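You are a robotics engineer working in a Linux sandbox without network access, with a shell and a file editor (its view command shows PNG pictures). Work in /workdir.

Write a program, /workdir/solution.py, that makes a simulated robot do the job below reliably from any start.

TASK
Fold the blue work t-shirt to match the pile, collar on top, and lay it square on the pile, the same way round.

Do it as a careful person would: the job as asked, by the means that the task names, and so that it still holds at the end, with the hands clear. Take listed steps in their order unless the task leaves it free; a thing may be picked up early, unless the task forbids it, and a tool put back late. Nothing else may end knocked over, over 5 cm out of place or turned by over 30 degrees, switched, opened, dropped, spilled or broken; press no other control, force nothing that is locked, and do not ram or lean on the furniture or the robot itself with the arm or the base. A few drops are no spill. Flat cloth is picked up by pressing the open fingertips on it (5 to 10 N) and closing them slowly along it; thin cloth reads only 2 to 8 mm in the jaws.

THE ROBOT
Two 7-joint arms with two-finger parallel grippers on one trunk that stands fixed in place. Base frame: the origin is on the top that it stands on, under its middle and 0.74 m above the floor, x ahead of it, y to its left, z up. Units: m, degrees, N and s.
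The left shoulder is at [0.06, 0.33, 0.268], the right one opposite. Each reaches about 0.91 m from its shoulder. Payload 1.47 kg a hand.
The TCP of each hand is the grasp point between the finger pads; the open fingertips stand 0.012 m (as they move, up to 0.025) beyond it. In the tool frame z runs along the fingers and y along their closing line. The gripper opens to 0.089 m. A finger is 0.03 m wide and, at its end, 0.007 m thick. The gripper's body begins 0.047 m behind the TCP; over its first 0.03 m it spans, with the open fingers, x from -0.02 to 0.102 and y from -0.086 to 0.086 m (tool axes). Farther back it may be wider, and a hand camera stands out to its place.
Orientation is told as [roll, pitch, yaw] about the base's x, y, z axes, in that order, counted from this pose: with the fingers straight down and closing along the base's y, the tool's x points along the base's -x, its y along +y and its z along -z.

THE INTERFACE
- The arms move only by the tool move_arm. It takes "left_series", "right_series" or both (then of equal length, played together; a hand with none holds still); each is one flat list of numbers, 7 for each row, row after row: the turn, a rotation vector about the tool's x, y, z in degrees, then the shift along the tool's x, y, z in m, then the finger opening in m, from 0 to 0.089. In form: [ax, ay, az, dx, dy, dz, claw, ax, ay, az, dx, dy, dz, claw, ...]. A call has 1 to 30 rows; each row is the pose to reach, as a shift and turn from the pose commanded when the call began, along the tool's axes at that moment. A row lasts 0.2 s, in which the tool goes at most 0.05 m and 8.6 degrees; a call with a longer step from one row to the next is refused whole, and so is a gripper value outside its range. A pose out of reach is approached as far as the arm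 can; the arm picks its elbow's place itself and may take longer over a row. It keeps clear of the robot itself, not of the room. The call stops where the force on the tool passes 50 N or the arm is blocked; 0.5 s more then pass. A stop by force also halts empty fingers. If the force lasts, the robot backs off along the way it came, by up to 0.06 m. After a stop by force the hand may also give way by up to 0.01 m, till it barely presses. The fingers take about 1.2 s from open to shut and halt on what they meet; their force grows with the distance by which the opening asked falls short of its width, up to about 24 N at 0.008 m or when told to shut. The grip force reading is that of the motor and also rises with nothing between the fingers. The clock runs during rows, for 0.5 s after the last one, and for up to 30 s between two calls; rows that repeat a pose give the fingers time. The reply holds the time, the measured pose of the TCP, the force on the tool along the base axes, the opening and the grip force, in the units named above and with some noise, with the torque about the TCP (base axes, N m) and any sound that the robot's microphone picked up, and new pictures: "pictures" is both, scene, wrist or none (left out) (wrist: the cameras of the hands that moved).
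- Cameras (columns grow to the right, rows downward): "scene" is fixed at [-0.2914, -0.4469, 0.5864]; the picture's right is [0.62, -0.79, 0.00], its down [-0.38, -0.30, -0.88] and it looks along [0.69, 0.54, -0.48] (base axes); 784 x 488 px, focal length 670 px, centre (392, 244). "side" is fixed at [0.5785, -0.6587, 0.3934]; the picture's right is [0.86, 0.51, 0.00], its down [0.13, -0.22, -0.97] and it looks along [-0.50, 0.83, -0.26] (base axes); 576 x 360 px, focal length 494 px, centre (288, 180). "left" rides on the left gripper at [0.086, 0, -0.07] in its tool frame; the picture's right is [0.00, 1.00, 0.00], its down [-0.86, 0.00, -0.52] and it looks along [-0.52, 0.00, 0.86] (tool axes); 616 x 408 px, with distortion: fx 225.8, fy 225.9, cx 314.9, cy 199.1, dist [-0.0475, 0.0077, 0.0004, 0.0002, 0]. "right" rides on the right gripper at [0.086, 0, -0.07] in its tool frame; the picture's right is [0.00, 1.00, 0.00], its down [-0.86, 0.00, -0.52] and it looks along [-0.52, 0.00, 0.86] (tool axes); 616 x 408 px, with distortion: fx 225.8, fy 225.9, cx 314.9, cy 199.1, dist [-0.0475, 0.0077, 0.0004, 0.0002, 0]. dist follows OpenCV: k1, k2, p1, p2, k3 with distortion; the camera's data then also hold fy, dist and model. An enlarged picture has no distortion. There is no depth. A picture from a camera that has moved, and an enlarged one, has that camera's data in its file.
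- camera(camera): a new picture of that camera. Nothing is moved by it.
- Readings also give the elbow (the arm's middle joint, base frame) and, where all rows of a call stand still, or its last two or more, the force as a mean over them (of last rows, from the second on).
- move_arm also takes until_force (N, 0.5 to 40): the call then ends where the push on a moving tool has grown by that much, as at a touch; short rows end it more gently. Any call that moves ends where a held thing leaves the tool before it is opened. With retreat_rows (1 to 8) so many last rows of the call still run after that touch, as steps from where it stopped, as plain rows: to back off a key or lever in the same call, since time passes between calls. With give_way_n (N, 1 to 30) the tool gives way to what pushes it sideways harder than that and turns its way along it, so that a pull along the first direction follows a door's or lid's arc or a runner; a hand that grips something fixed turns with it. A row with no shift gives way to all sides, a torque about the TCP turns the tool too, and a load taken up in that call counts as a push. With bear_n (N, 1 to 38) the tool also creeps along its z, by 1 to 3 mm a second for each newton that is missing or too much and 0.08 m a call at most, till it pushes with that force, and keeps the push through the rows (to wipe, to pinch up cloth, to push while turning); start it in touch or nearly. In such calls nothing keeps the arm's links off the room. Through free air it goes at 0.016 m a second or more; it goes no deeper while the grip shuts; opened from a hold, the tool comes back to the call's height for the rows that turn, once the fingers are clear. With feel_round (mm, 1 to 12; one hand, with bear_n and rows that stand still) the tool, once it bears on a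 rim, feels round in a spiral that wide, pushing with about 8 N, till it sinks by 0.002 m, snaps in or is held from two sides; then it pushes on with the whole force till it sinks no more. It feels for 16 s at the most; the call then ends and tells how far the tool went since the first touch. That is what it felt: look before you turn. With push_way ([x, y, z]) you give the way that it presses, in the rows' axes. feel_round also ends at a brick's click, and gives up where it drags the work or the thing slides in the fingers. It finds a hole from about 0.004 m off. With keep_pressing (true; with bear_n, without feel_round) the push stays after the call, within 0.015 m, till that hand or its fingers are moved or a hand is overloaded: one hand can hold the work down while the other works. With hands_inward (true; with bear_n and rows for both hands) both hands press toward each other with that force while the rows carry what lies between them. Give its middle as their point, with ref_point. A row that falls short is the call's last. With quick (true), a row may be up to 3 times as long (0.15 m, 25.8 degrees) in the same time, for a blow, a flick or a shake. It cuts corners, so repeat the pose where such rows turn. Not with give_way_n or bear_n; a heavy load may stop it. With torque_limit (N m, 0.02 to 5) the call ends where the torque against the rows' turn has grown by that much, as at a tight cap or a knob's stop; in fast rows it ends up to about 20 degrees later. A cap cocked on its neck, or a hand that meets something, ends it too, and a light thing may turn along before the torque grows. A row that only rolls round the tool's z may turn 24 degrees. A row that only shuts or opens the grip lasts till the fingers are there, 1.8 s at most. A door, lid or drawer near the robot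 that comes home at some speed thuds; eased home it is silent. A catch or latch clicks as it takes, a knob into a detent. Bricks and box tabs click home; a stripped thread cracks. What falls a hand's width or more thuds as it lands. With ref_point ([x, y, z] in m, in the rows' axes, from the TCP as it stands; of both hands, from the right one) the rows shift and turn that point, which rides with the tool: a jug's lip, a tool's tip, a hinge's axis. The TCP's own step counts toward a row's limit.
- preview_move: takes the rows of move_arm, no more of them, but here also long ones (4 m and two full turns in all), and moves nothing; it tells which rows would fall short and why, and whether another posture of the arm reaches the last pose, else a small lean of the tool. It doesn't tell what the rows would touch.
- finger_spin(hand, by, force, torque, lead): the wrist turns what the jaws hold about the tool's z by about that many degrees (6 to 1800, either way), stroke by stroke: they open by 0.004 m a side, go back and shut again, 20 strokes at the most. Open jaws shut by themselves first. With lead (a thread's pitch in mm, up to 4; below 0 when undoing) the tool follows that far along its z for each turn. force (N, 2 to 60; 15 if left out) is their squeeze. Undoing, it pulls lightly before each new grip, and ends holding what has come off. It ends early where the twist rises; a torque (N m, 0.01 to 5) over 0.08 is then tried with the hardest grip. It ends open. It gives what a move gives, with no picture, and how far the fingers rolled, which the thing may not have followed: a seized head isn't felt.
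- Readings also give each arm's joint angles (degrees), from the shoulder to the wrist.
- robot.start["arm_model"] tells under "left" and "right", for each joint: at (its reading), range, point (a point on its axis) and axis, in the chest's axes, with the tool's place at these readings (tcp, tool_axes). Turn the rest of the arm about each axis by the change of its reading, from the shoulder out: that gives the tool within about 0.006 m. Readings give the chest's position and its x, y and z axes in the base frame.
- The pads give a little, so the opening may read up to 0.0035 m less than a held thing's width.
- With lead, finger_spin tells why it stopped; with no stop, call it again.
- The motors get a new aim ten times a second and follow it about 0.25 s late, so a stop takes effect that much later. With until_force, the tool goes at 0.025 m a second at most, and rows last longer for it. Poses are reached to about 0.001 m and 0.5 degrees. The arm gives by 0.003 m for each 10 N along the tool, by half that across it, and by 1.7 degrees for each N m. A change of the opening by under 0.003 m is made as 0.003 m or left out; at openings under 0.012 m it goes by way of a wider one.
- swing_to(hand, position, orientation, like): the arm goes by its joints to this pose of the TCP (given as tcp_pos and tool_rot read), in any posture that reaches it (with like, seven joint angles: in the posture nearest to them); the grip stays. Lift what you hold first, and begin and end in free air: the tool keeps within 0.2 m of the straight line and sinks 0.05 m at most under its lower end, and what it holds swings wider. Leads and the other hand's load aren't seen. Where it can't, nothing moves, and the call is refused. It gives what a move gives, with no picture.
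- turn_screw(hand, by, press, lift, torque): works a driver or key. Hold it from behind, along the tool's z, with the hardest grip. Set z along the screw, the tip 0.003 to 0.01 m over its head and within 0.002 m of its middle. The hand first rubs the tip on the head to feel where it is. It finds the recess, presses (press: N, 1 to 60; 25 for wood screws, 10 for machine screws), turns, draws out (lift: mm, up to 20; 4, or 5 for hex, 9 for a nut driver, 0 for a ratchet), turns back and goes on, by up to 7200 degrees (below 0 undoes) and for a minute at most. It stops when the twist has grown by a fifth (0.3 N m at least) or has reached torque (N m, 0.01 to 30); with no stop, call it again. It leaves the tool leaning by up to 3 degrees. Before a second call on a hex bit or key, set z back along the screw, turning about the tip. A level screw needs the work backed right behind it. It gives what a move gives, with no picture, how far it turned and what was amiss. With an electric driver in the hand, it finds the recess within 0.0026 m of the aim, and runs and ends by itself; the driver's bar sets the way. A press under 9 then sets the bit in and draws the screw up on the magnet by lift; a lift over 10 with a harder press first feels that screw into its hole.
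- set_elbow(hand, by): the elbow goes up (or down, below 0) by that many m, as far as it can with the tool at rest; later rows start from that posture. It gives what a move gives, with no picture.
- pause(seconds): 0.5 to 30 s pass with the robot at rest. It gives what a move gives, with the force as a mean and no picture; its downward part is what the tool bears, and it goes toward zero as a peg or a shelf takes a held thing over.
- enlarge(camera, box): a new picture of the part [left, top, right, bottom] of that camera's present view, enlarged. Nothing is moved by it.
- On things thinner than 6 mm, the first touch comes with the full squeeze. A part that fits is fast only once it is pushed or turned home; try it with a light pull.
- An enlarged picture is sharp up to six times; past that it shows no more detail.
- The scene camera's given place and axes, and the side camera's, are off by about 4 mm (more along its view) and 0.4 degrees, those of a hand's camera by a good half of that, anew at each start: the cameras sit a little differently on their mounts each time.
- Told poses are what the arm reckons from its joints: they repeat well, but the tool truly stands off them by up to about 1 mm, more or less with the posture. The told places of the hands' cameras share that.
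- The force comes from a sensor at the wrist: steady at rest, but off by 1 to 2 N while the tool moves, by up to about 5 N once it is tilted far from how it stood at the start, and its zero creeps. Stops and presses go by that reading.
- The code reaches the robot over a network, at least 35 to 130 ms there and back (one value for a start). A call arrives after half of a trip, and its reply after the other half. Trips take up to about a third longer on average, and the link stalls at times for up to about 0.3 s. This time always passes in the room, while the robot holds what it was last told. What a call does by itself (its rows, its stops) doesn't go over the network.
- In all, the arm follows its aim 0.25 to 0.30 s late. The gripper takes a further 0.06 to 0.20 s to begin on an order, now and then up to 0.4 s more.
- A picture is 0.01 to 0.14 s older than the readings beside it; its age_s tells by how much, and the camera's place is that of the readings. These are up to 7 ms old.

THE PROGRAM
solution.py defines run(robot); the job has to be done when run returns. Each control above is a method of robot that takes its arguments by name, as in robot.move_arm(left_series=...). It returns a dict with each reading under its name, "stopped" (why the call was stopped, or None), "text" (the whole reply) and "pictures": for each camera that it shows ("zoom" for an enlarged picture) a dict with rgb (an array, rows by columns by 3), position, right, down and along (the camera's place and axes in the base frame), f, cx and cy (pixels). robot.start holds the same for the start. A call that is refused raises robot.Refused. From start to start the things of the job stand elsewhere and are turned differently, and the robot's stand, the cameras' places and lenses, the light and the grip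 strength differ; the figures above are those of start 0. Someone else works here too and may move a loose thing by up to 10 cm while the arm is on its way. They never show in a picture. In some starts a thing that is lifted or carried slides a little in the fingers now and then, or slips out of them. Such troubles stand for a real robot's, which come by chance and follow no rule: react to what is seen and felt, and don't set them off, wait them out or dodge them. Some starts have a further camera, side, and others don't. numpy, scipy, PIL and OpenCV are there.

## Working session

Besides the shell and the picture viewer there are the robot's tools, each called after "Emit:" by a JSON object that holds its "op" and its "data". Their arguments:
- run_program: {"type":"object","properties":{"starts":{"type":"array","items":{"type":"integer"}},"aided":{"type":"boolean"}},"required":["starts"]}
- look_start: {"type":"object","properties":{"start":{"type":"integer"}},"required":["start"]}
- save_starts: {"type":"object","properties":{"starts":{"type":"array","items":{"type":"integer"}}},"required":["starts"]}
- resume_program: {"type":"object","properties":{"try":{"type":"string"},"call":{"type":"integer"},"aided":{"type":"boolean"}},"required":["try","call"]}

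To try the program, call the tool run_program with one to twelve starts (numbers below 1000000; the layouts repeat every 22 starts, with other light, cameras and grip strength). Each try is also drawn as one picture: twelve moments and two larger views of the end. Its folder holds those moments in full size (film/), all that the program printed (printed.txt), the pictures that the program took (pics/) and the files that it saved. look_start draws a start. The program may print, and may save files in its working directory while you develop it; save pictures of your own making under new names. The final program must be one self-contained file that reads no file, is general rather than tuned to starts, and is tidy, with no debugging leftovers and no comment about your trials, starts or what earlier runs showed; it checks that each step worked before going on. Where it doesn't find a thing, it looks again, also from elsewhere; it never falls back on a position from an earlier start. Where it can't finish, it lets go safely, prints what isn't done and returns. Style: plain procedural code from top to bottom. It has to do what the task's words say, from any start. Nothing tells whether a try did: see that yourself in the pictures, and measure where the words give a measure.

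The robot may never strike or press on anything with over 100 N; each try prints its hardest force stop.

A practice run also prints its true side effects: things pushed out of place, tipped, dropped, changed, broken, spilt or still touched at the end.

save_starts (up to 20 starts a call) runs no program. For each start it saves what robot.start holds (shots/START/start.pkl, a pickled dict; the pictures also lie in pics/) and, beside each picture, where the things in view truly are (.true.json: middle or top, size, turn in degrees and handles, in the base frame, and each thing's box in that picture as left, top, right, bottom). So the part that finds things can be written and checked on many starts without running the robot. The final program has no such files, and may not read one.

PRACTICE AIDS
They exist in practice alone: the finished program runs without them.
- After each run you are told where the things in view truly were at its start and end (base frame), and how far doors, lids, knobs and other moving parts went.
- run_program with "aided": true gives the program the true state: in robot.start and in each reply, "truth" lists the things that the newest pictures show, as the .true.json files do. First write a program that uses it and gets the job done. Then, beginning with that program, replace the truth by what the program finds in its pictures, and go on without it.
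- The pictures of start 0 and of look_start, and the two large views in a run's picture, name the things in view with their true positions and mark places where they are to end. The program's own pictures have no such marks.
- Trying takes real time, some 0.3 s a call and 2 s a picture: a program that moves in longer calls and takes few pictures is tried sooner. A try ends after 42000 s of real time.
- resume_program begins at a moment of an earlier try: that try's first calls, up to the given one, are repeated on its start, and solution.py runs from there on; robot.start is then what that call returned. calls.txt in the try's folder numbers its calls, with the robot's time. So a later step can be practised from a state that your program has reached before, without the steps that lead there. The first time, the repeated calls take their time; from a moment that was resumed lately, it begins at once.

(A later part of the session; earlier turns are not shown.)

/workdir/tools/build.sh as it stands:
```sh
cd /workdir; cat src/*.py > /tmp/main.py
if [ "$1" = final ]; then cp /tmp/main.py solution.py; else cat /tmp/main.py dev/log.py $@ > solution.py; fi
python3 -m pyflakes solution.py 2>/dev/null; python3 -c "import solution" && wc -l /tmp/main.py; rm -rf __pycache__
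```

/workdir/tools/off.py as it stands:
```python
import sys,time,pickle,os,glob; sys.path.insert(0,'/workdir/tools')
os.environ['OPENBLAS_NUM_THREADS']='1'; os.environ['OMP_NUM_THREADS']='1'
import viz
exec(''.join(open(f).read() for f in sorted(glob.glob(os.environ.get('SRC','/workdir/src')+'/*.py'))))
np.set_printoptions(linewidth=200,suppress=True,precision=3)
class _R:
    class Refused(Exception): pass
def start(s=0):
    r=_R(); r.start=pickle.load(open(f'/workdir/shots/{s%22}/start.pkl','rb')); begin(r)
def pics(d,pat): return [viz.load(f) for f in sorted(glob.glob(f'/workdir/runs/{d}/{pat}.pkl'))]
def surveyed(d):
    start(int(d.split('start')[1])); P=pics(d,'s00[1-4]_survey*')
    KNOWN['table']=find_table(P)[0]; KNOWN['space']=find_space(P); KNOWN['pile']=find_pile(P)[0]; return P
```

Emit:
{"op": "run_program", "data": {"starts": [443,444,448,453,454,460,466,476,440,462,446,468], "aided": true}}

```text
start 443: the program ran to its end; ended at 333 s after 118 calls; force stops 0; side effects: none; picture: runs/044_start443/film.png
truly, at the start (base frame, m): blue work t-shirt middle [0.293, 0.327, 0.019], its own corners (two of the hem, then the upper outer ends) [[0.279, 0.09, 0.002], [0.301, 0.55, 0.002], [0.243, 0.627, 0.018], [0.28, 0.023, 0.012]], the middle of its top edge [0.209, 0.361, 0.034], 30% lying open; folded work t-shirt middle [0.362, -0.247, 0.049], turned 95.0 degrees; folded work t-shirt middle [0.353, -0.249, 0.029], turned 96.0 degrees; folded work t-shirt middle [0.347, -0.253, 0.009], turned 93.0 degrees
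truly, at the end (base frame, m): blue work t-shirt middle [0.375, -0.247, 0.074], its own corners (two of the hem, then the upper outer ends) [[0.244, -0.32, 0.078], [0.253, -0.197, 0.077], [0.279, -0.214, 0.066], [0.302, -0.225, 0.084]], the middle of its top edge [0.189, -0.267, 0.061], 28% lying open

start 444: the program ran to its end; ended at 324 s after 118 calls; force stops 0; side effects: none; picture: runs/044_start444/film.png
truly, at the start (base frame, m): blue work t-shirt middle [0.273, 0.305, 0.019], its own corners (two of the hem, then the upper outer ends) [[0.363, 0.087, 0.002], [0.182, 0.511, 0.002], [0.101, 0.564, 0.023], [0.399, 0.024, 0.018]], the middle of its top edge [0.236, 0.299, 0.039], 29% lying open; folded work t-shirt middle [0.37, -0.26, 0.049], turned 88.0 degrees; folded work t-shirt middle [0.36, -0.254, 0.029], turned 90.0 degrees
truly, at the end (base frame, m): blue work t-shirt middle [0.382, -0.264, 0.074], its own corners (two of the hem, then the upper outer ends) [[0.265, -0.327, 0.066], [0.257, -0.212, 0.061], [0.298, -0.239, 0.064], [0.292, -0.243, 0.079]], the middle of its top edge [0.193, -0.255, 0.061], 29% lying open

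start 448: the program ran to its end; ended at 334 s after 118 calls; force stops 0; side effects: none; picture: runs/044_start448/film.png
truly, at the start (base frame, m): blue work t-shirt middle [0.283, 0.324, 0.018], its own corners (two of the hem, then the upper outer ends) [[0.195, 0.105, 0.002], [0.36, 0.537, 0.002], [0.333, 0.622, 0.02], [0.182, 0.035, 0.015]], the middle of its top edge [0.196, 0.368, 0.018], 31% lying open; folded work t-shirt middle [0.351, -0.26, 0.049], turned 98.0 degrees; folded work t-shirt middle [0.342, -0.261, 0.029], turned 99.0 degrees; folded work t-shirt middle [0.337, -0.27, 0.009], turned 96.0 degrees
truly, at the end (base frame, m): blue work t-shirt middle [0.368, -0.261, 0.074], its own corners (two of the hem, then the upper outer ends) [[0.237, -0.328, 0.069], [0.249, -0.233, 0.063], [0.287, -0.225, 0.08], [0.3, -0.222, 0.095]], the middle of its top edge [0.194, -0.293, 0.061], 27% lying open

start 453: the program ran to its end; ended at 314 s after 118 calls; force stops 0; side effects: none; picture: runs/044_start453/film.png
truly, at the start (base frame, m): blue work t-shirt middle [0.313, 0.324, 0.018], its own corners (two of the hem, then the upper outer ends) [[0.339, 0.09, 0.002], [0.289, 0.549, 0.002], [0.209, 0.615, 0.016], [0.354, 0.012, 0.017]], the middle of its top edge [0.225, 0.324, 0.028], 31% lying open; folded work t-shirt middle [0.366, -0.266, 0.049], turned 85.0 degrees; folded work t-shirt middle [0.356, -0.255, 0.029], turned 86.0 degrees; folded work t-shirt middle [0.351, -0.257, 0.009], turned 83.0 degrees
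truly, at the end (base frame, m): blue work t-shirt middle [0.38, -0.28, 0.073], its own corners (two of the hem, then the upper outer ends) [[0.239, -0.342, 0.064], [0.242, -0.193, 0.073], [0.28, -0.28, 0.076], [0.315, -0.297, 0.065]], the middle of its top edge [0.197, -0.275, 0.061], 29% lying open

start 454: the program ran to its end; ended at 314 s after 118 calls; force stops 0; side effects: none; picture: runs/044_start454/film.png
truly, at the start (base frame, m): blue work t-shirt middle [0.303, 0.267, 0.019], its own corners (two of the hem, then the upper outer ends) [[0.358, 0.037, 0.002], [0.239, 0.482, 0.002], [0.175, 0.544, 0.02], [0.387, -0.026, 0.011]], the middle of its top edge [0.208, 0.256, 0.018], 29% lying open; folded work t-shirt middle [0.367, -0.236, 0.049], turned 88.0 degrees; folded work t-shirt middle [0.356, -0.23, 0.029], turned 89.0 degrees; folded work t-shirt middle [0.351, -0.233, 0.009], turned 87.0 degrees
truly, at the end (base frame, m): blue work t-shirt middle [0.378, -0.236, 0.075], its own corners (two of the hem, then the upper outer ends) [[0.248, -0.276, 0.076], [0.234, -0.168, 0.063], [0.294, -0.215, 0.07], [0.298, -0.197, 0.086]], the middle of its top edge [0.197, -0.253, 0.061], 27% lying open

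start 460: the program ran to its end; ended at 330 s after 118 calls; force stops 0; side effects: none; picture: runs/044_start460/film.png
truly, at the start (base frame, m): blue work t-shirt middle [0.349, 0.254, 0.019], its own corners (two of the hem, then the upper outer ends) [[0.436, 0.036, 0.002], [0.262, 0.463, 0.002], [0.183, 0.512, 0.012], [0.463, -0.03, 0.015]], the middle of its top edge [0.255, 0.235, 0.01], 30% lying open; folded work t-shirt middle [0.355, -0.235, 0.049], turned 99.0 degrees; folded work t-shirt middle [0.346, -0.234, 0.029], turned 100.0 degrees; folded work t-shirt middle [0.341, -0.244, 0.009], turned 98.0 degrees
truly, at the end (base frame, m): blue work t-shirt middle [0.371, -0.235, 0.074], its own corners (two of the hem, then the upper outer ends) [[0.239, -0.358, 0.066], [0.244, -0.177, 0.083], [0.277, -0.272, 0.081], [0.292, -0.224, 0.079]], the middle of its top edge [0.198, -0.279, 0.061], 28% lying open

start 466: the program ran to its end; ended at 331 s after 118 calls; force stops 0; side effects: none; picture: runs/044_start466/film.png
truly, at the start (base frame, m): blue work t-shirt middle [0.273, 0.305, 0.019], its own corners (two of the hem, then the upper outer ends) [[0.363, 0.087, 0.002], [0.182, 0.511, 0.002], [0.101, 0.564, 0.023], [0.399, 0.023, 0.018]], the middle of its top edge [0.236, 0.299, 0.039], 29% lying open; folded work t-shirt middle [0.37, -0.26, 0.049], turned 88.0 degrees; folded work t-shirt middle [0.36, -0.254, 0.029], turned 90.0 degrees; folded work t-shirt middle [0.354, -0.257, 0.009], turned 87.0 degrees
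truly, at the end (base frame, m): blue work t-shirt middle [0.389, -0.255, 0.076], its own corners (two of the hem, then the upper outer ends) [[0.234, -0.328, 0.067], [0.27, -0.152, 0.062], [0.298, -0.254, 0.08], [0.319, -0.227, 0.092]], the middle of its top edge [0.222, -0.249, 0.061], 28% lying open

start 476: the program ran to its end; ended at 330 s after 118 calls; force stops 0; side effects: none; picture: runs/044_start476/film.png
truly, at the start (base frame, m): blue work t-shirt middle [0.303, 0.267, 0.019], its own corners (two of the hem, then the upper outer ends) [[0.358, 0.036, 0.002], [0.24, 0.482, 0.002], [0.175, 0.544, 0.02], [0.387, -0.026, 0.011]], the middle of its top edge [0.208, 0.256, 0.018], 29% lying open; folded work t-shirt middle [0.367, -0.236, 0.049], turned 88.0 degrees; folded work t-shirt middle [0.356, -0.23, 0.029], turned 89.0 degrees; folded work t-shirt middle [0.351, -0.233, 0.009], turned 87.0 degrees
truly, at the end (base frame, m): blue work t-shirt middle [0.378, -0.229, 0.073], its own corners (two of the hem, then the upper outer ends) [[0.24, -0.291, 0.074], [0.274, -0.169, 0.08], [0.292, -0.217, 0.064], [0.279, -0.214, 0.078]], the middle of its top edge [0.197, -0.218, 0.061], 28% lying open

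start 440: the program ran to its end; ended at 357 s after 125 calls; force stops 0; side effects: none; picture: runs/044_start440/film.png
truly, at the start (base frame, m): blue work t-shirt middle [0.246, -0.046, 0.019], its own corners (two of the hem, then the upper outer ends) [[0.33, -0.265, 0.002], [0.164, 0.165, 0.001], [0.09, 0.211, 0.021], [0.361, -0.33, 0.013]], the middle of its top edge [0.156, -0.067, 0.015], 30% lying open; folded work t-shirt middle [0.187, -0.591, 0.049], turned 88.0 degrees; folded work t-shirt middle [0.176, -0.583, 0.029], turned 89.0 degrees
truly, at the end (base frame, m): blue work t-shirt middle [0.201, -0.593, 0.074], its own corners (two of the hem, then the upper outer ends) [[0.039, -0.657, 0.066], [0.05, -0.505, 0.067], [0.111, -0.607, 0.088], [0.122, -0.594, 0.064]], the middle of its top edge [0.041, -0.584, 0.061], 27% lying open

start 462: the program ran to its end; ended at 346 s after 123 calls; force stops 0; side effects: none; picture: runs/044_start462/film.png
truly, at the start (base frame, m): blue work t-shirt middle [0.246, -0.046, 0.019], its own corners (two of the hem, then the upper outer ends) [[0.33, -0.265, 0.002], [0.164, 0.165, 0.001], [0.09, 0.211, 0.021], [0.361, -0.33, 0.013]], the middle of its top edge [0.156, -0.067, 0.015], 30% lying open
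truly, at the end (base frame, m): blue work t-shirt middle [0.197, -0.591, 0.072], its own corners (two of the hem, then the upper outer ends) [[0.041, -0.652, 0.068], [0.049, -0.5, 0.066], [0.119, -0.564, 0.07], [0.108, -0.553, 0.084]], the middle of its top edge [0.018, -0.599, 0.06], 28% lying open

start 446: the program ran to its end; ended at 337 s after 125 calls; force stops 0; side effects: none; picture: runs/044_start446/film.png
truly, at the start (base frame, m): blue work t-shirt middle [0.207, -0.007, 0.019], its own corners (two of the hem, then the upper outer ends) [[0.198, -0.244, 0.002], [0.221, 0.219, 0.001], [0.162, 0.295, 0.017], [0.202, -0.311, 0.015]], the middle of its top edge [0.122, 0.013, 0.03], 30% lying open
truly, at the end (base frame, m): blue work t-shirt middle [0.207, -0.582, 0.073], its own corners (two of the hem, then the upper outer ends) [[0.054, -0.619, 0.073], [0.06, -0.486, 0.063], [0.11, -0.612, 0.084], [0.134, -0.581, 0.065]], the middle of its top edge [0.031, -0.557, 0.061], 28% lying open

start 468: the program ran to its end; ended at 338 s after 123 calls; force stops 0; side effects: none; picture: runs/044_start468/film.png
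truly, at the start (base frame, m): blue work t-shirt middle [0.207, -0.007, 0.019], its own corners (two of the hem, then the upper outer ends) [[0.198, -0.244, 0.002], [0.221, 0.219, 0.001], [0.162, 0.295, 0.017], [0.202, -0.311, 0.015]], the middle of its top edge [0.122, 0.013, 0.03], 30% lying open
truly, at the end (base frame, m): blue work t-shirt middle [0.207, -0.574, 0.072], its own corners (two of the hem, then the upper outer ends) [[0.036, -0.627, 0.071], [0.081, -0.503, 0.069], [0.097, -0.533, 0.073], [0.146, -0.513, 0.08]], the middle of its top edge [0.03, -0.582, 0.061], 28% lying open
```

```bash
cd /workdir && cp -r src src_044 && ls && python3 tools/packs.py '044*' 440 1 1 2>&1 | tail -20; python3 tools/edges.py '044*' 2>&1 | tail -14; python3 tools/ridges.py '044*' 2>&1 | tail -14
```

```text
dev
pics
runs
shots
solution.py
src
src_038
src_040
src_041
src_042
src_043
src_044
start0
tools
view
A0  044/440 sh  143 -157 mid  143 -150 back  135 -141 len  171 -185 w [6.4 6.8] out [ 8 43] [12 60] [ 8 44] [ 3 57] N [147   0] C [-13   3] y [142, -151, 132, -132] top 0.099
A0  044/462 sh  150 -144 mid  145 -142 back  132 -137 len  187 -180 w [6.8 6.4] out [11 40] [14 60] [ 8 43] [ 3 56] N [169  18] C [-10   2] y [148, -124, 134, -127] top 0.096
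A6  044/446 sh  137 -157 mid  137 -146 back  132 -133 len  177 -186 w [6.7 6.7] out [ 9 43] [20 54] [ 9 41] [ 3 58] N [165  -4] C [-13   2] y [128, -155, 128, -125] top 0.096
A6  044/468 sh  146 -158 mid  140 -150 back  132 -138 len  182 -186 w [6.8 7.2] out [ 9 43] [20 52] [ 9 40] [ 3 57] N [162  24] C [-14  -3] y [149, -157, 127, -129] top 0.097
D13 044/453 sh  157 -137 mid  159 -139 back  155 -140 len  191 -184 w [7.9 7.6] out [20 -3] [13  9] [12 -4] [10  0] N [169  26] C [-13  13] y [142, -128, 148, -131] top 0.098
D14 044/454 sh  142 -133 mid  138 -134 back  132 -136 len  190 -178 w [8.9 7.6] out [20 -6] [18  7] [19 -6] [24 -3] N [167  22] C [-13  -1] y [134, -120, 129, -127] top 0.108
D14 044/476 sh  138 -152 mid  136 -148 back  136 -142 len  191 -180 w [7.4 8.6] out [20 -5] [18  7] [19 -6] [24 -4] N [170 -11] C [-11  -6] y [119, -147, 135, -137] top 0.099
D20 044/460 sh  157 -146 mid  155 -141 back  145 -138 len  183 -187 w [7.6 6.8] out [17 -3] [14 11] [17 -6] [11 -4] N [164  18] C [-14   1] y [153, -137, 133, -130] top 0.102
D3  044/443 sh  145 -136 mid  148 -137 back  143 -137 len  190 -180 w [6.9 7.1] out [20 -5] [15 11] [15 -6] [13 -4] N [175   2] C [-12  -3] y [130, -127, 133, -131] top 0.1
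D4  044/444 sh  146 -140 mid  150 -138 back  146 -136 len  191 -177 w [7.2 6.5] out [20 -4] [15 10] [14 -6] [21 -3] N [177  -1] C [-12   3] y [138, -138, 139, -127] top 0.101
D4  044/466 sh  143 -151 mid  144 -154 back  148 -143 len  170 -186 w [8.1 8.1] out [20 -3] [16 10] [16 -6] [22 -3] N [148  -7] C [-19  -7] y [110, -141, 142, -133] top 0.111
D8  044/448 sh  145 -135 mid  141 -135 back  139 -138 len  179 -184 w [8.2 7.1] out [20 -5] [13 13] [15 -6] [19 -5] N [161  11] C [-16   1] y [143, -131, 135, -123] top 0.102
 36 A6  044/446 neck  63 drop 318 hem   1   5 w2 232 w [6.7 6.7] 0.145
 37 A0  044/440 neck  84 drop 308 hem   9   4 w2 265 w [6.4 6.8] 0.145
 42 D3  044/443 neck  14 drop 326 hem -12 -11 w2 228 w [6.9 7.1] 0.147
 43 A6  044/468 neck  10 drop 314 hem -12 -17 w2 252 w [6.8 7.2] 0.146
 47 D14 044/476 neck  14 drop 323 hem  -1  14 w2 230 w [7.4 8.6] 0.144
 48 D13 044/453 neck  33 drop 324 hem  -4  13 w2 254 w [7.9 7.6] 0.145
 48 D4  044/444 neck  30 drop 328 hem -22   3 w2 263 w [7.2 6.5] 0.146
 48 D4  044/466 neck  22 drop 302 hem -10  -5 w2 238 w [8.1 8.1] 0.145
 49 D8  044/448 neck  45 drop 316 hem  -9 -10 w2 245 w [8.2 7.1] 0.139
 53 D20 044/460 neck  33 drop 320 hem  -5  -8 w2 260 w [7.6 6.8] 0.146
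 64 A0  044/462 neck   4 drop 326 hem  10  15 w2 228 w [6.8 6.4] 0.147
 94 D14 044/454 neck  10 drop 316 hem -33   7 w2 189 w [8.9 7.6] 0.144
```

```bash
cd /workdir && python3 tools/posts.py '044*' 2>&1 | tail -30
```

```text
     post neck shoulders width back letters turn neck_x back_x
A0 2 [   0    9    4  282    2    4    0  158 -169] sd [ 9  8 11] posts [0 0] sh [-4 12]
A6 2 [   0   10   -9  294    0    7    0  163 -169] sd [14  5 12] posts [0 0] sh [-13  -4]
D 8 [   0    8    0  267    3    4    0  166 -167] sd [13  9 12] posts [0 0 0 0 0 0 0 0] sh [  2   0   6   7   7   8 -15 -14]
```

View /workdir/view/a.jpg

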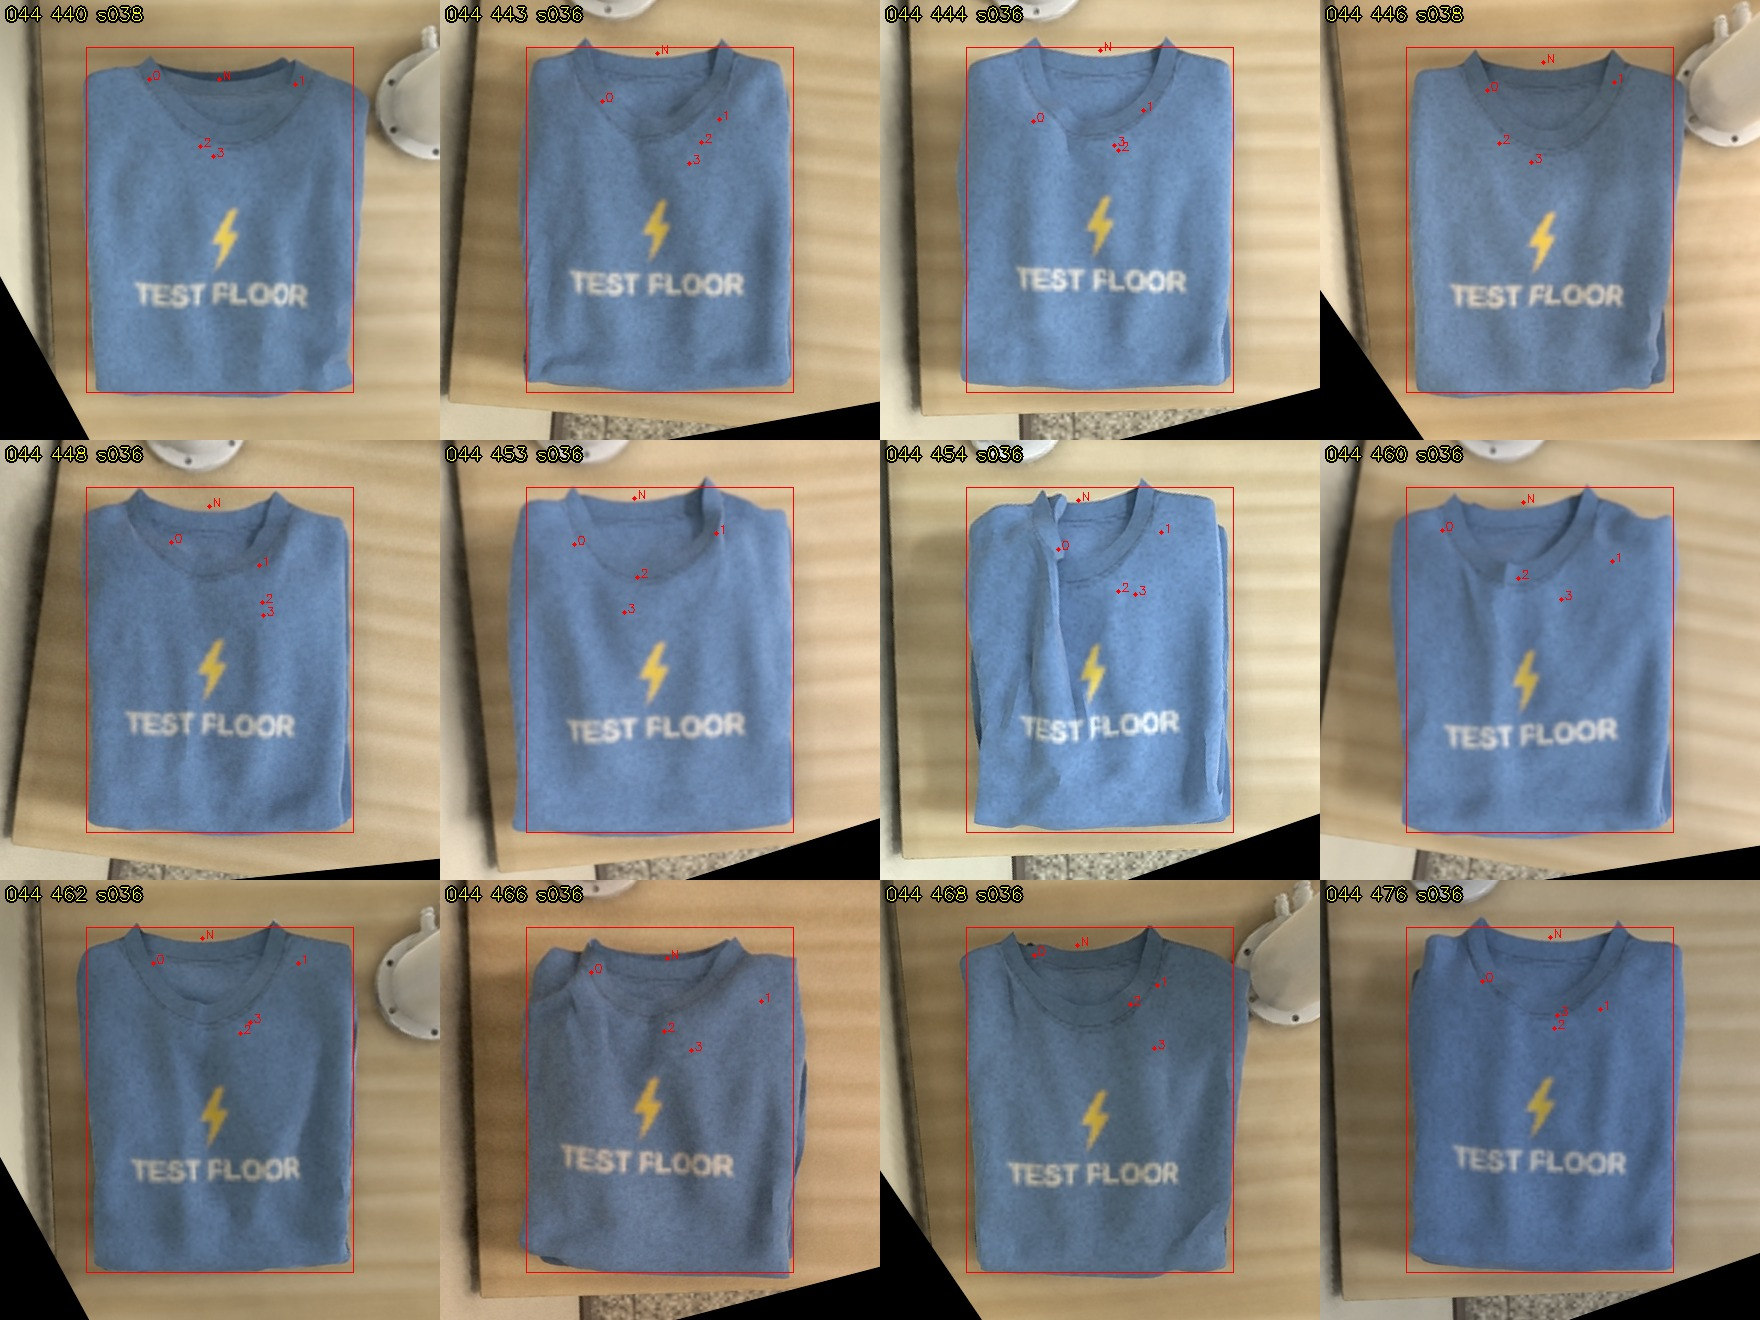

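```bash
cd /workdir; cat tools/ridges.py; cat tools/stages.py | head -40; ls runs/044*/ | head; ls runs/ | tail -5
```

```text
exec(open('/workdir/tools/off.py').read())
num=lambda s:np.array(re.findall(r'-?\d+\.?\d*',s),float)
KIND={**{k:'A' for k in (0,6,10)},**{k:'B' for k in (1,5,9,11,12,18,19,21)},15:'b',16:'b',**{k:'C' for k in (2,7,17)},**{k:'D' for k in (3,4,8,13,14,20)}}
L=np.stack(np.meshgrid(*[np.arange(-.2,.2,.002)]*2,indexing='ij'),-1); rows=[]
def ridge(p,F):
    U=from_frame(F,L); light=seen_at(p,np.log(p['rgb'][...,2]+10.),U,.08); tint=blueness(p,U,.08); red=seen_at(p,np.log(p['rgb'][...,0]+10.),U,.08)
    area=(np.abs(L[...,1])<.1)&(L[...,0]>-.04)&(L[...,0]<.085); ok=~ndimage.binary_dilation(tint<.6*np.nanmedian(tint[area]),iterations=5)
    g=np.abs(ndimage.gaussian_filter(np.where(ok,ndimage.gaussian_filter(np.nan_to_num(light),(1,1.5),order=(0,1)),0),(6,1)))
    return 1000*g[area].max()
for d in sorted(sum([glob.glob('runs/'+a) for a in sys.argv[1].split(',')],[])):
    fs=sorted(glob.glob(d+'/s*pack*t_zoom.pkl'))
    if not fs: continue
    P=[viz.load(f) for f in fs]; F=P[0]['known']['pile']; P.sort(key=lambda p:np.linalg.norm(p['position'][:2]-F[:2])); s=int(d.split('start')[1])
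    T=open(d+'/log.txt').read(); T=T[T.rindex('== lay_on_pile'):T.index('== check_pile')]; o=[0,1] if F[1]>0 else [1,0]
    A=[num(x).reshape(2,3)[o] for x in re.findall(r'  at ([^\n]*?) err',T)]; H=to_frame(F,A[-4]).mean(0)
    tt=[[t for f in sorted(glob.glob(d+'/s*'+pat)) for t in pickle.load(open(f,'rb'))['truth'] or [] if t['name'].startswith('blue')] for pat in ('lay_on_pile_z4*','lay_on_pile_z2*')]
    if not tt[0]: continue
    t=tt[0][0]; g=lambda q:np.round(1000*(to_frame(F,np.array(q))-H)).astype(int)
    C=sorted(tt[1][0]['corners'],key=lambda c:c[2])[:2] if tt[1] else np.zeros((2,3))
    rows.append((ridge(P[0],F),f"{KIND[s%22]}{s%22:<2} {d[5:8]}/{s} neck {g(t['neck'])[0]:3} drop {1000*(A[-4][:,2].mean()-t['neck'][2]):.0f} hem {g(t['own_corners'][0])[0]:3} {g(t['own_corners'][1])[0]:3} w2 {abs(g(C[0])[1]-g(C[1])[1])} w {num(re.findall(r'pinched.*(\[.*?\])',T)[-1])[o]} "+re.findall(r'taut \S+ -> (\S+)',T)[-1]))
for r,l in sorted(rows): print('%3d'%r,l)
# true neck and centre (mm, + = near side) at the hang, at z27 and at the end; hands' places there
exec(open('/workdir/tools/off.py').read())
num=lambda s:np.array(re.findall(r'-?\d+\.?\d*',s),float)
KIND={**{k:'A' for k in (0,6,10)},**{k:'B' for k in (1,5,9,11,12,18,19,21)},15:'b',16:'b',**{k:'C' for k in (2,7,17)},**{k:'D' for k in (3,4,8,13,14,20)}}
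out=[]
for d in sorted(sum([glob.glob('runs/'+a) for a in sys.argv[1].split(',')],[])):
    T=open(d+'/log.txt').read()
    if '== check_pile' not in T: continue
    T=T[T.rindex('== lay_on_pile'):T.index('== check_pile')]; s=int(d.split('start')[1]); line=f"{KIND[s%22]}{s%22:<2} {d[5:8]}/{s:<3}"
    F=pickle.load(open(sorted(glob.glob(d+'/s*check_pile*'))[0],'rb'))['known']['pile']; o=[0,1] if F[1]>0 else [1,0]
    A=[num(x).reshape(2,3)[o] for x in re.findall(r'  at ([^\n]*?) err',T)]; outs=[num(x)[o].astype(int) for x in re.findall(r' out (\[.*?\])',T)]
    for pat,k in (('lay_on_pile_z4*',-4),('lay_on_pile_z2*',-3),('check_pile*',-2)):
        tt=[t for f in sorted(glob.glob(d+'/s*'+pat)) for t in pickle.load(open(f,'rb'))['truth'] or [] if t['name'].startswith('blue')]
        g=lambda q:int(round(1000*to_frame(F,np.array(q))[1]))
        line+=' | h %3d %3d dz %3d dl %3d %3d'%(g(A[k][0]),g(A[k][1]),1000*(A[k][0,2]-A[k][1,2]),*(outs[k]-outs[-6]))
        line+=' N %3d C %3d y %3d %4d'%(g(tt[0]['neck']),g(tt[0]['centre']),max(map(g,tt[0]['corners'])),min(map(g,tt[0]['corners']))) if tt else ' '*23
    out.append(line)
print('\n'.join(sorted(out)))
runs/044_start440/:
calls.txt
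film
film.png
known_0.pk
known_111.pk
known_12.pk
known_36.pk
known_58.pk
known_82.pk
044_start460
044_start462
044_start466
044_start468
044_start476
```

```bash
cd /workdir && cat src/f_steps.py
```

```text
# ---------------------------------------------------------------- looking round

# The lean and the outward turn of the resting hands for one look after another.
LOOKS = ((5, 0), (30, 0), (20, 45))


def overview(look):
    withdraw()
    swing(posture_for(rest_aims(*look)))
    return hand_pictures()


def look_for_shirt(height):
    """Pictures from above the table and the cells that the shirt covers. A step tried anew takes a further look."""
    pictures = []
    for look in LOOKS:
        pictures += overview(look)
        cloth = find_shirt(pictures, height)
        if cloth is not None and (look != LOOKS[0] or not KNOWN["retries"]):
            return pictures, cloth
    raise Setback("the shirt is not to be seen on the table", survey)


def view_of_pile():
    """A picture from straight above the pile."""
    side, aims = pile_side(), rest_aims()
    way = KNOWN["pile"][:2] - KNOWN["shoulders"][side]
    reach = max(np.linalg.norm(way) - 0.06, 0.315)
    place = KNOWN["shoulders"][side] + reach * heading(bearing(way))
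    aims[side] = aim((*place, 0.49), bearing(way), EXACT, min(90 * reach - 22, 18))
    set_out(posture_for(aims))
    return hand_pictures([side])


def measure_pile():
    """Take the pile's place and turn anew, from the print on its top shirt."""
    pictures = view_of_pile()
    KNOWN["space"] = np.maximum(KNOWN["space"], find_space(pictures))
    inner = depth_in(ndimage.binary_fill_holes(blue_map(pictures, GRID, PILE_HEIGHT) > BLUE)) > 0.03
    for _ in range(3):
        lettering = find_print(pictures, inner & (outside(KNOWN["pile"], FOLDED, GRID) < -0.015), PILE_HEIGHT)
        if lettering is None:
            raise Setback("the pile is not where it was")
        KNOWN["pile"] = moved(lettering, (LETTERING_BEHIND, 0))


# ---------------------------------------------------------------- the parts of a handling

def approach(plans, cloth):
    """Hover over the cloth for the best plan that the robot finds in reach; gives that plan."""
    for plan in plans:
        if plan["clash"] < 3:
            set_out(plan["run"][0])
            if shortfall(plan["run"][1:]) < 0.003:
                break
    else:
        raise Setback("the arms do not reach")
    for side, picture in enumerate(hand_pictures()):
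        near = np.linalg.norm(GRID - plan["aims"]["down"][-1][side, :2], axis=-1) < 0.08
        near &= outside(KNOWN["pile"], FOLDED, GRID) > 0.025
        tint = blueness(picture, GRID[near], 0.008)
        if np.where(cloth[near], tint < WOOD, tint > BLUE).sum() > 0.25 * np.isfinite(tint).sum():
            raise Setback("the shirt has been moved")
    return plan


def take(plan, opening, least):
    """Pinch the cloth and lift it; the jaws must read that width at least, which tells how many layers they have."""
    KNOWN.update(jaws=opening, plan=plan)
    follow(plan["down"], 0.02)
    pinch(opening)
    check_grip(least)
    for postures in plan["lift"][:1], plan["lift"][1:]:
        follow(postures)
        check_grip(0.0015)


def draw_taut(plan):
    """Part the hands till the cloth pulls, and fit the rest of the plan to that spread."""
    slack, wide = (np.subtract(*plan["aims"][leg][-1][:, :3]) for leg in ("lift", "apart"))
    across, reserve = wide / np.linalg.norm(wide), np.linalg.norm(wide - slack)
    rows = np.zeros((2, 16, 7))
    for side, sign in enumerate((0.5, -0.5)):
        rows[side, :, 3:6] = np.linspace(0, sign * reserve * across @ pose_now(side)[1], 17)[1:]
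    call("move_arm", left_series=rows[0].ravel().tolist(), right_series=rows[1].ravel().tolist(), until_force=3)
    check_grip(0.001)
    left, right = (held_point(place + FINGERTIP * axes[:, 2], axes) for place, axes in map(pose_now, (0, 1)))
    spread = (left - right) @ across - reserve / 7
    aims = np.concatenate([plan["aims"][leg] for leg in ("apart", "apart", "lay", "away")])
    excess = np.maximum((aims[:, 0, :3] - aims[:, 1, :3]) @ across - spread, 0)
    aims[:, :, :3] -= excess[:, None, None] * [across / 2, -across / 2]
    guess = np.concatenate([[readings("joint angles")] * 2, plan["lay"], plan["away"]])
    run = solve(aims, guess, 15, np.arange(len(aims))[:, None] > 0)[1]
    plan.update(lay=run[2:-1], away=run[-1:])


def fingers_in(plan, leg):
    """The way each hand's fingers point at each posture of a leg, as seen from above."""
    return np.stack([arm_chain(side, plan[leg][:, side])[3][:, :2, 2] for side in (0, 1)], 1)


def allow_for_leans(plan):
    """Fit the way over the pile to how the hands will lean there.

    Fingers that point the way they go wind some cloth round their tips, so they must go less far. Fingers that have
    tilted toward the near hand since the pinch, more than the arch needs, swing the collar to that side.
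    """
    near, tilts = pile_side(), []
    for leg, count in ("down", 2), ("lay", 4):
        aims = np.array(plan["aims"][leg])
        across = heading(bearing(aims[0, near] - aims[0, 1 - near]))
        tilts.append(np.degrees(np.arcsin(fingers_in(plan, leg)[:count] @ across)).sum(1).mean())
    way = heading(plan["hem"])
    aims[..., :2] -= 0.03 * np.maximum(fingers_in(plan, "lay") @ way, 0)[..., None] * way
    aims[:5, :, :2] -= np.clip(0.0006 * (tilts[1] - tilts[0] - 10), 0, 0.012) * across
    plan["aims"]["lay"] = aims


def lay_down(plan, pace=0.04):
    follow(plan["lay"][:3], pace)
    follow(plan["lay"][3:], pace)
    check_grip(0.001)
    set_jaws([0.035])
    KNOWN.update(plan=None, hem=plan["hem"])
    follow(plan["away"])


def stand_back():
    """Take the cloth back to where it was pinched and let go of it."""
    plan, KNOWN["plan"] = KNOWN["plan"], None
    if plan is None:
        return
    run = np.concatenate([plan["lift"], plan["lay"]])
    if tips_now()[:, 2].min() > 0.04:
        reached = np.linalg.norm(tips_of(run) - tips_now(), axis=-1).sum(1).argmin()
        for posture in *run[:reached][::-1], plan["down"].mean(0):
            follow(posture[None])
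    set_jaws([0.035])
    follow(plan["hover"])


# ---------------------------------------------------------------- the steps

def survey():
    """Find the table and the pile."""
    swing(posture_for(rest_aims()))
    pictures = hand_pictures()
    for look in LOOKS[1:]:
        pictures += overview(look)
        table, contrast = find_table(pictures)
        pile, filled = find_pile(pictures)
        if contrast > 0.1 and filled > 0.82:
            break
    else:
        raise Setback("the table or the pile is not to be seen")
    KNOWN.update(table=table, pile=pile)
    KNOWN["space"] = find_space(pictures)
    measure_pile()


def open_hem():
    """Hang the shirt from its sleeves and lay it down with its hem open."""
    _, cloth = look_for_shirt(0.012)
    free = cloth & (free_room(GRID, 0.1) > 0.04)
    if KNOWN["hem"] is None:
        ends, collar, lay = far_ends(free), KNOWN["pile"][2], FROM_SLEEVES
    else:
        ends, collar, lay = corners_toward(free, KNOWN["hem"] + 180), KNOWN["hem"] + 180, FROM_SHOULDERS
    routes = sleeve_routes(just_inside(free, ends), 0 if abs(wrapped(collar)) < 90 else 180, lay)
    plan = approach(ranked(routes, 30), cloth)
    take(plan, 0.045, 0.0015)
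    draw_taut(plan)
    lay_down(plan)


def lay_flat():
    """Hang the shirt from its hem and lay it down flat."""
    _, cloth = look_for_shirt(0.004)
    corners = corners_toward(cloth, KNOWN["hem"])
    if not 0.2 < np.linalg.norm(corners[0] - corners[1]) < SHIRT_WIDTH + 0.04:
        raise Setback("the hem's corners are not to be seen", open_hem)
    hem = wrapped(bearing(corners[0] - corners[1]) - 90)
    points = corners - (0.04 + 0.006 * min(KNOWN["retries"], 2)) * heading(hem + np.array([45, -45]))
    plan = approach(ranked(hem_routes(points, 0 if abs(hem) < 90 else 180), 15), cloth)
    take(plan, 0.05, 0.0025)
    draw_taut(plan)
    lay_down(plan)


def fold_line(pictures, cloth, waist, sign):
    """The ends of the left (1) or the right (-1) side fold, and the doubt whether that shoulder lies flat: not above 1."""
    neck, misfit = find_shoulder(cloth, waist[2], sign)
    shoulder = edge_along(cloth, from_frame(neck, (-0.1, 0.94 * sign * FOLD_ASIDE)), neck[2])
    shoulder -= SHOULDER_INSET * heading(neck[2])
    hem = edge_along(cloth, from_frame(waist, (0, sign * FOLD_ASIDE)), waist[2] + 180) + HEM_INSET * heading(waist[2])
    return np.array([shoulder, hem]), max(misfit / 0.004, creases(pictures, cloth, shoulder) / 0.016)


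def fold_sides():
    """Fold both sides of the shirt under it."""
    pictures, cloth = look_for_shirt(0.004)
    corners = corners_toward(cloth, KNOWN["hem"])
    collar = bearing(corners[0] - corners[1]) + 90
    sides = np.array([edge_along(cloth, corners.mean(0) + HEM_INSET * heading(collar), collar + turn) for turn in (90, -90)])
    if abs(np.linalg.norm(sides[0] - sides[1]) - SHIRT_WIDTH) > 0.06:
        raise Setback("the hem does not lie open", open_hem)
    lines, doubts = zip(*[fold_line(pictures, cloth, (*sides.mean(0), collar), sign) for sign in (1, -1)])
    plans = ranked(strip_routes(lines, doubts), 30)
    if plans[0]["doubt"] > 1 + 0.3 * KNOWN["retries"] or plans[0]["clash"] > 1:
        raise Setback("no shoulder lies flat and in reach", open_hem)
    plan = approach(plans, cloth)
    take(plan, 0.06, 0.0025)
    draw_taut(plan)
    lay_down(plan)


def lay_on_pile():
    """Halve the shirt and lay it on the pile."""
    if KNOWN["retries"]:
        withdraw()
        survey()
    else:
        measure_pile()
    pictures, cloth = look_for_shirt(0.008)
    lettering = find_print(pictures, depth_in(cloth) > 0.02, 0.012)
    if lettering is None:
        raise Setback("the print is not on top")
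    sides = np.array([[edge_along(cloth, from_frame(lettering, (ahead, 0)), lettering[2] + turn) for turn in (90, -90)]
                      for ahead in np.linspace(-0.3, 0.14, 16)])
    widths = np.linalg.norm(sides[:, 0] - sides[:, 1], axis=1)
    even = np.abs(widths - np.median(widths)) < 0.025
    if even.mean() < 0.4 or abs(np.median(widths) - 2 * FOLD_ASIDE) > 0.05:
        raise Setback("the sides are not folded evenly")
    slope, aside = np.polyfit(*to_frame(lettering, sides[even].mean(1)).T, 1)
    crease = moved(lettering, (-CREASE_BEHIND, aside - CREASE_BEHIND * slope), np.degrees(slope) / 2)
    plan = approach((plan for ease in (0, 0.5, 1) for plan in ranked(pile_routes(crease, ease), 60)), cloth)
    take(plan, 0.07, 0.0025)
    allow_for_leans(plan)
    draw_taut(plan)
    lay_down(plan, 0.02)


def flaw_on_pile():
    """What is amiss with the shirt on the pile, if anything."""
    pile, pictures = KNOWN["pile"], view_of_pile()
    withdraw()
    lettering = find_print(pictures, outside(pile, FOLDED, GRID) < -0.02, PILE_HEIGHT + 0.03)
    if lettering is None:
        return "its print is not on top"
    patches = ndimage.label(ndimage.binary_opening(blue_map(pictures, GRID, PILE_HEIGHT + 0.01) > BLUE, iterations=2))[0]
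    stack = GRID[patches == np.median(patches[outside(pile, FOLDED, GRID) < 0])]
    overhang = outside(pile, FOLDED + 0.01, stack).max()
    shift = np.abs(to_frame(pile, from_frame(lettering, (LETTERING_BEHIND, 0)))).max()
    turn = abs(wrapped(lettering[2] - pile[2]))
    if overhang > 0.025 or shift > 0.03 or turn > 10:
        return f"it hangs over by {overhang:.3f} m, and its print is {shift:.3f} m and {turn:.0f} degrees off"
    return None


def check_pile():
    """Check that the folded shirt lies square on the pile."""
    flaw = flaw_on_pile()
    if flaw:
        print(f"Not done: the shirt does not lie square on the pile; {flaw}.")


def begin(robot):
    chest = np.array(robot.start["chest position"])
    arms = [{name: np.array(value, float) for name, value in robot.start["arm_model"][hand].items()} for hand in HANDS]
    KNOWN.update(robot=robot, reply=robot.start, chest=chest, arms=arms, jaws=WIDE_OPEN, plan=None, hem=None,
                 shoulders=np.array([(chest + arm["point"][0])[:2] for arm in arms]),
                 space=np.ones(GRID.shape[:2]), pile=np.array([9.0, 9.0, 0.0]))
    for side, mirror in enumerate((1, -1)):
        upright = arm_chain(side, np.zeros((1, 7)))[1][0, RIDES_ON]
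        arms[side]["balls"] = np.einsum("bji,bj->bi", upright, ARM_BALLS[:, 1:4] * [1, mirror, 1])


def give_up():
    """Put down what the hands hold, stand clear and say so."""
    try:
        stand_back()
        withdraw()
    except (Setback, KNOWN["robot"].Refused):
        set_jaws([0.035])
    print("Not done: the shirt is not folded and on the pile.")


def run(robot):
    begin(robot)
    steps = [survey, open_hem, lay_flat, fold_sides, lay_on_pile, check_pile]
    done, setbacks = 0, []
    while done < len(steps):
        try:
            stand_back()
            KNOWN["retries"] = setbacks.count(done)
            steps[done]()
            done += 1
        except (Setback, robot.Refused) as setback:
            print(f"Setback in {steps[done].__name__}: {setback.args[0]}")
            setbacks.append(done)
            if setbacks.count(done) == 3 or len(setbacks) == 7:
                return give_up()
            done = min([done] + [steps.index(step) for step in setback.args[1:] if step in steps])
```

```bash
cd /workdir && bash tools/build.sh final && wc -l solution.py && python3 -c "import ast,sys;ast.parse(open('solution.py').read())" && grep -n "open(\|truth\|pickle\|\.save\|imwrite" solution.py; cp solution.py src_044/solution.txt
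```

```text
1188 /tmp/main.py
1188 solution.py
```

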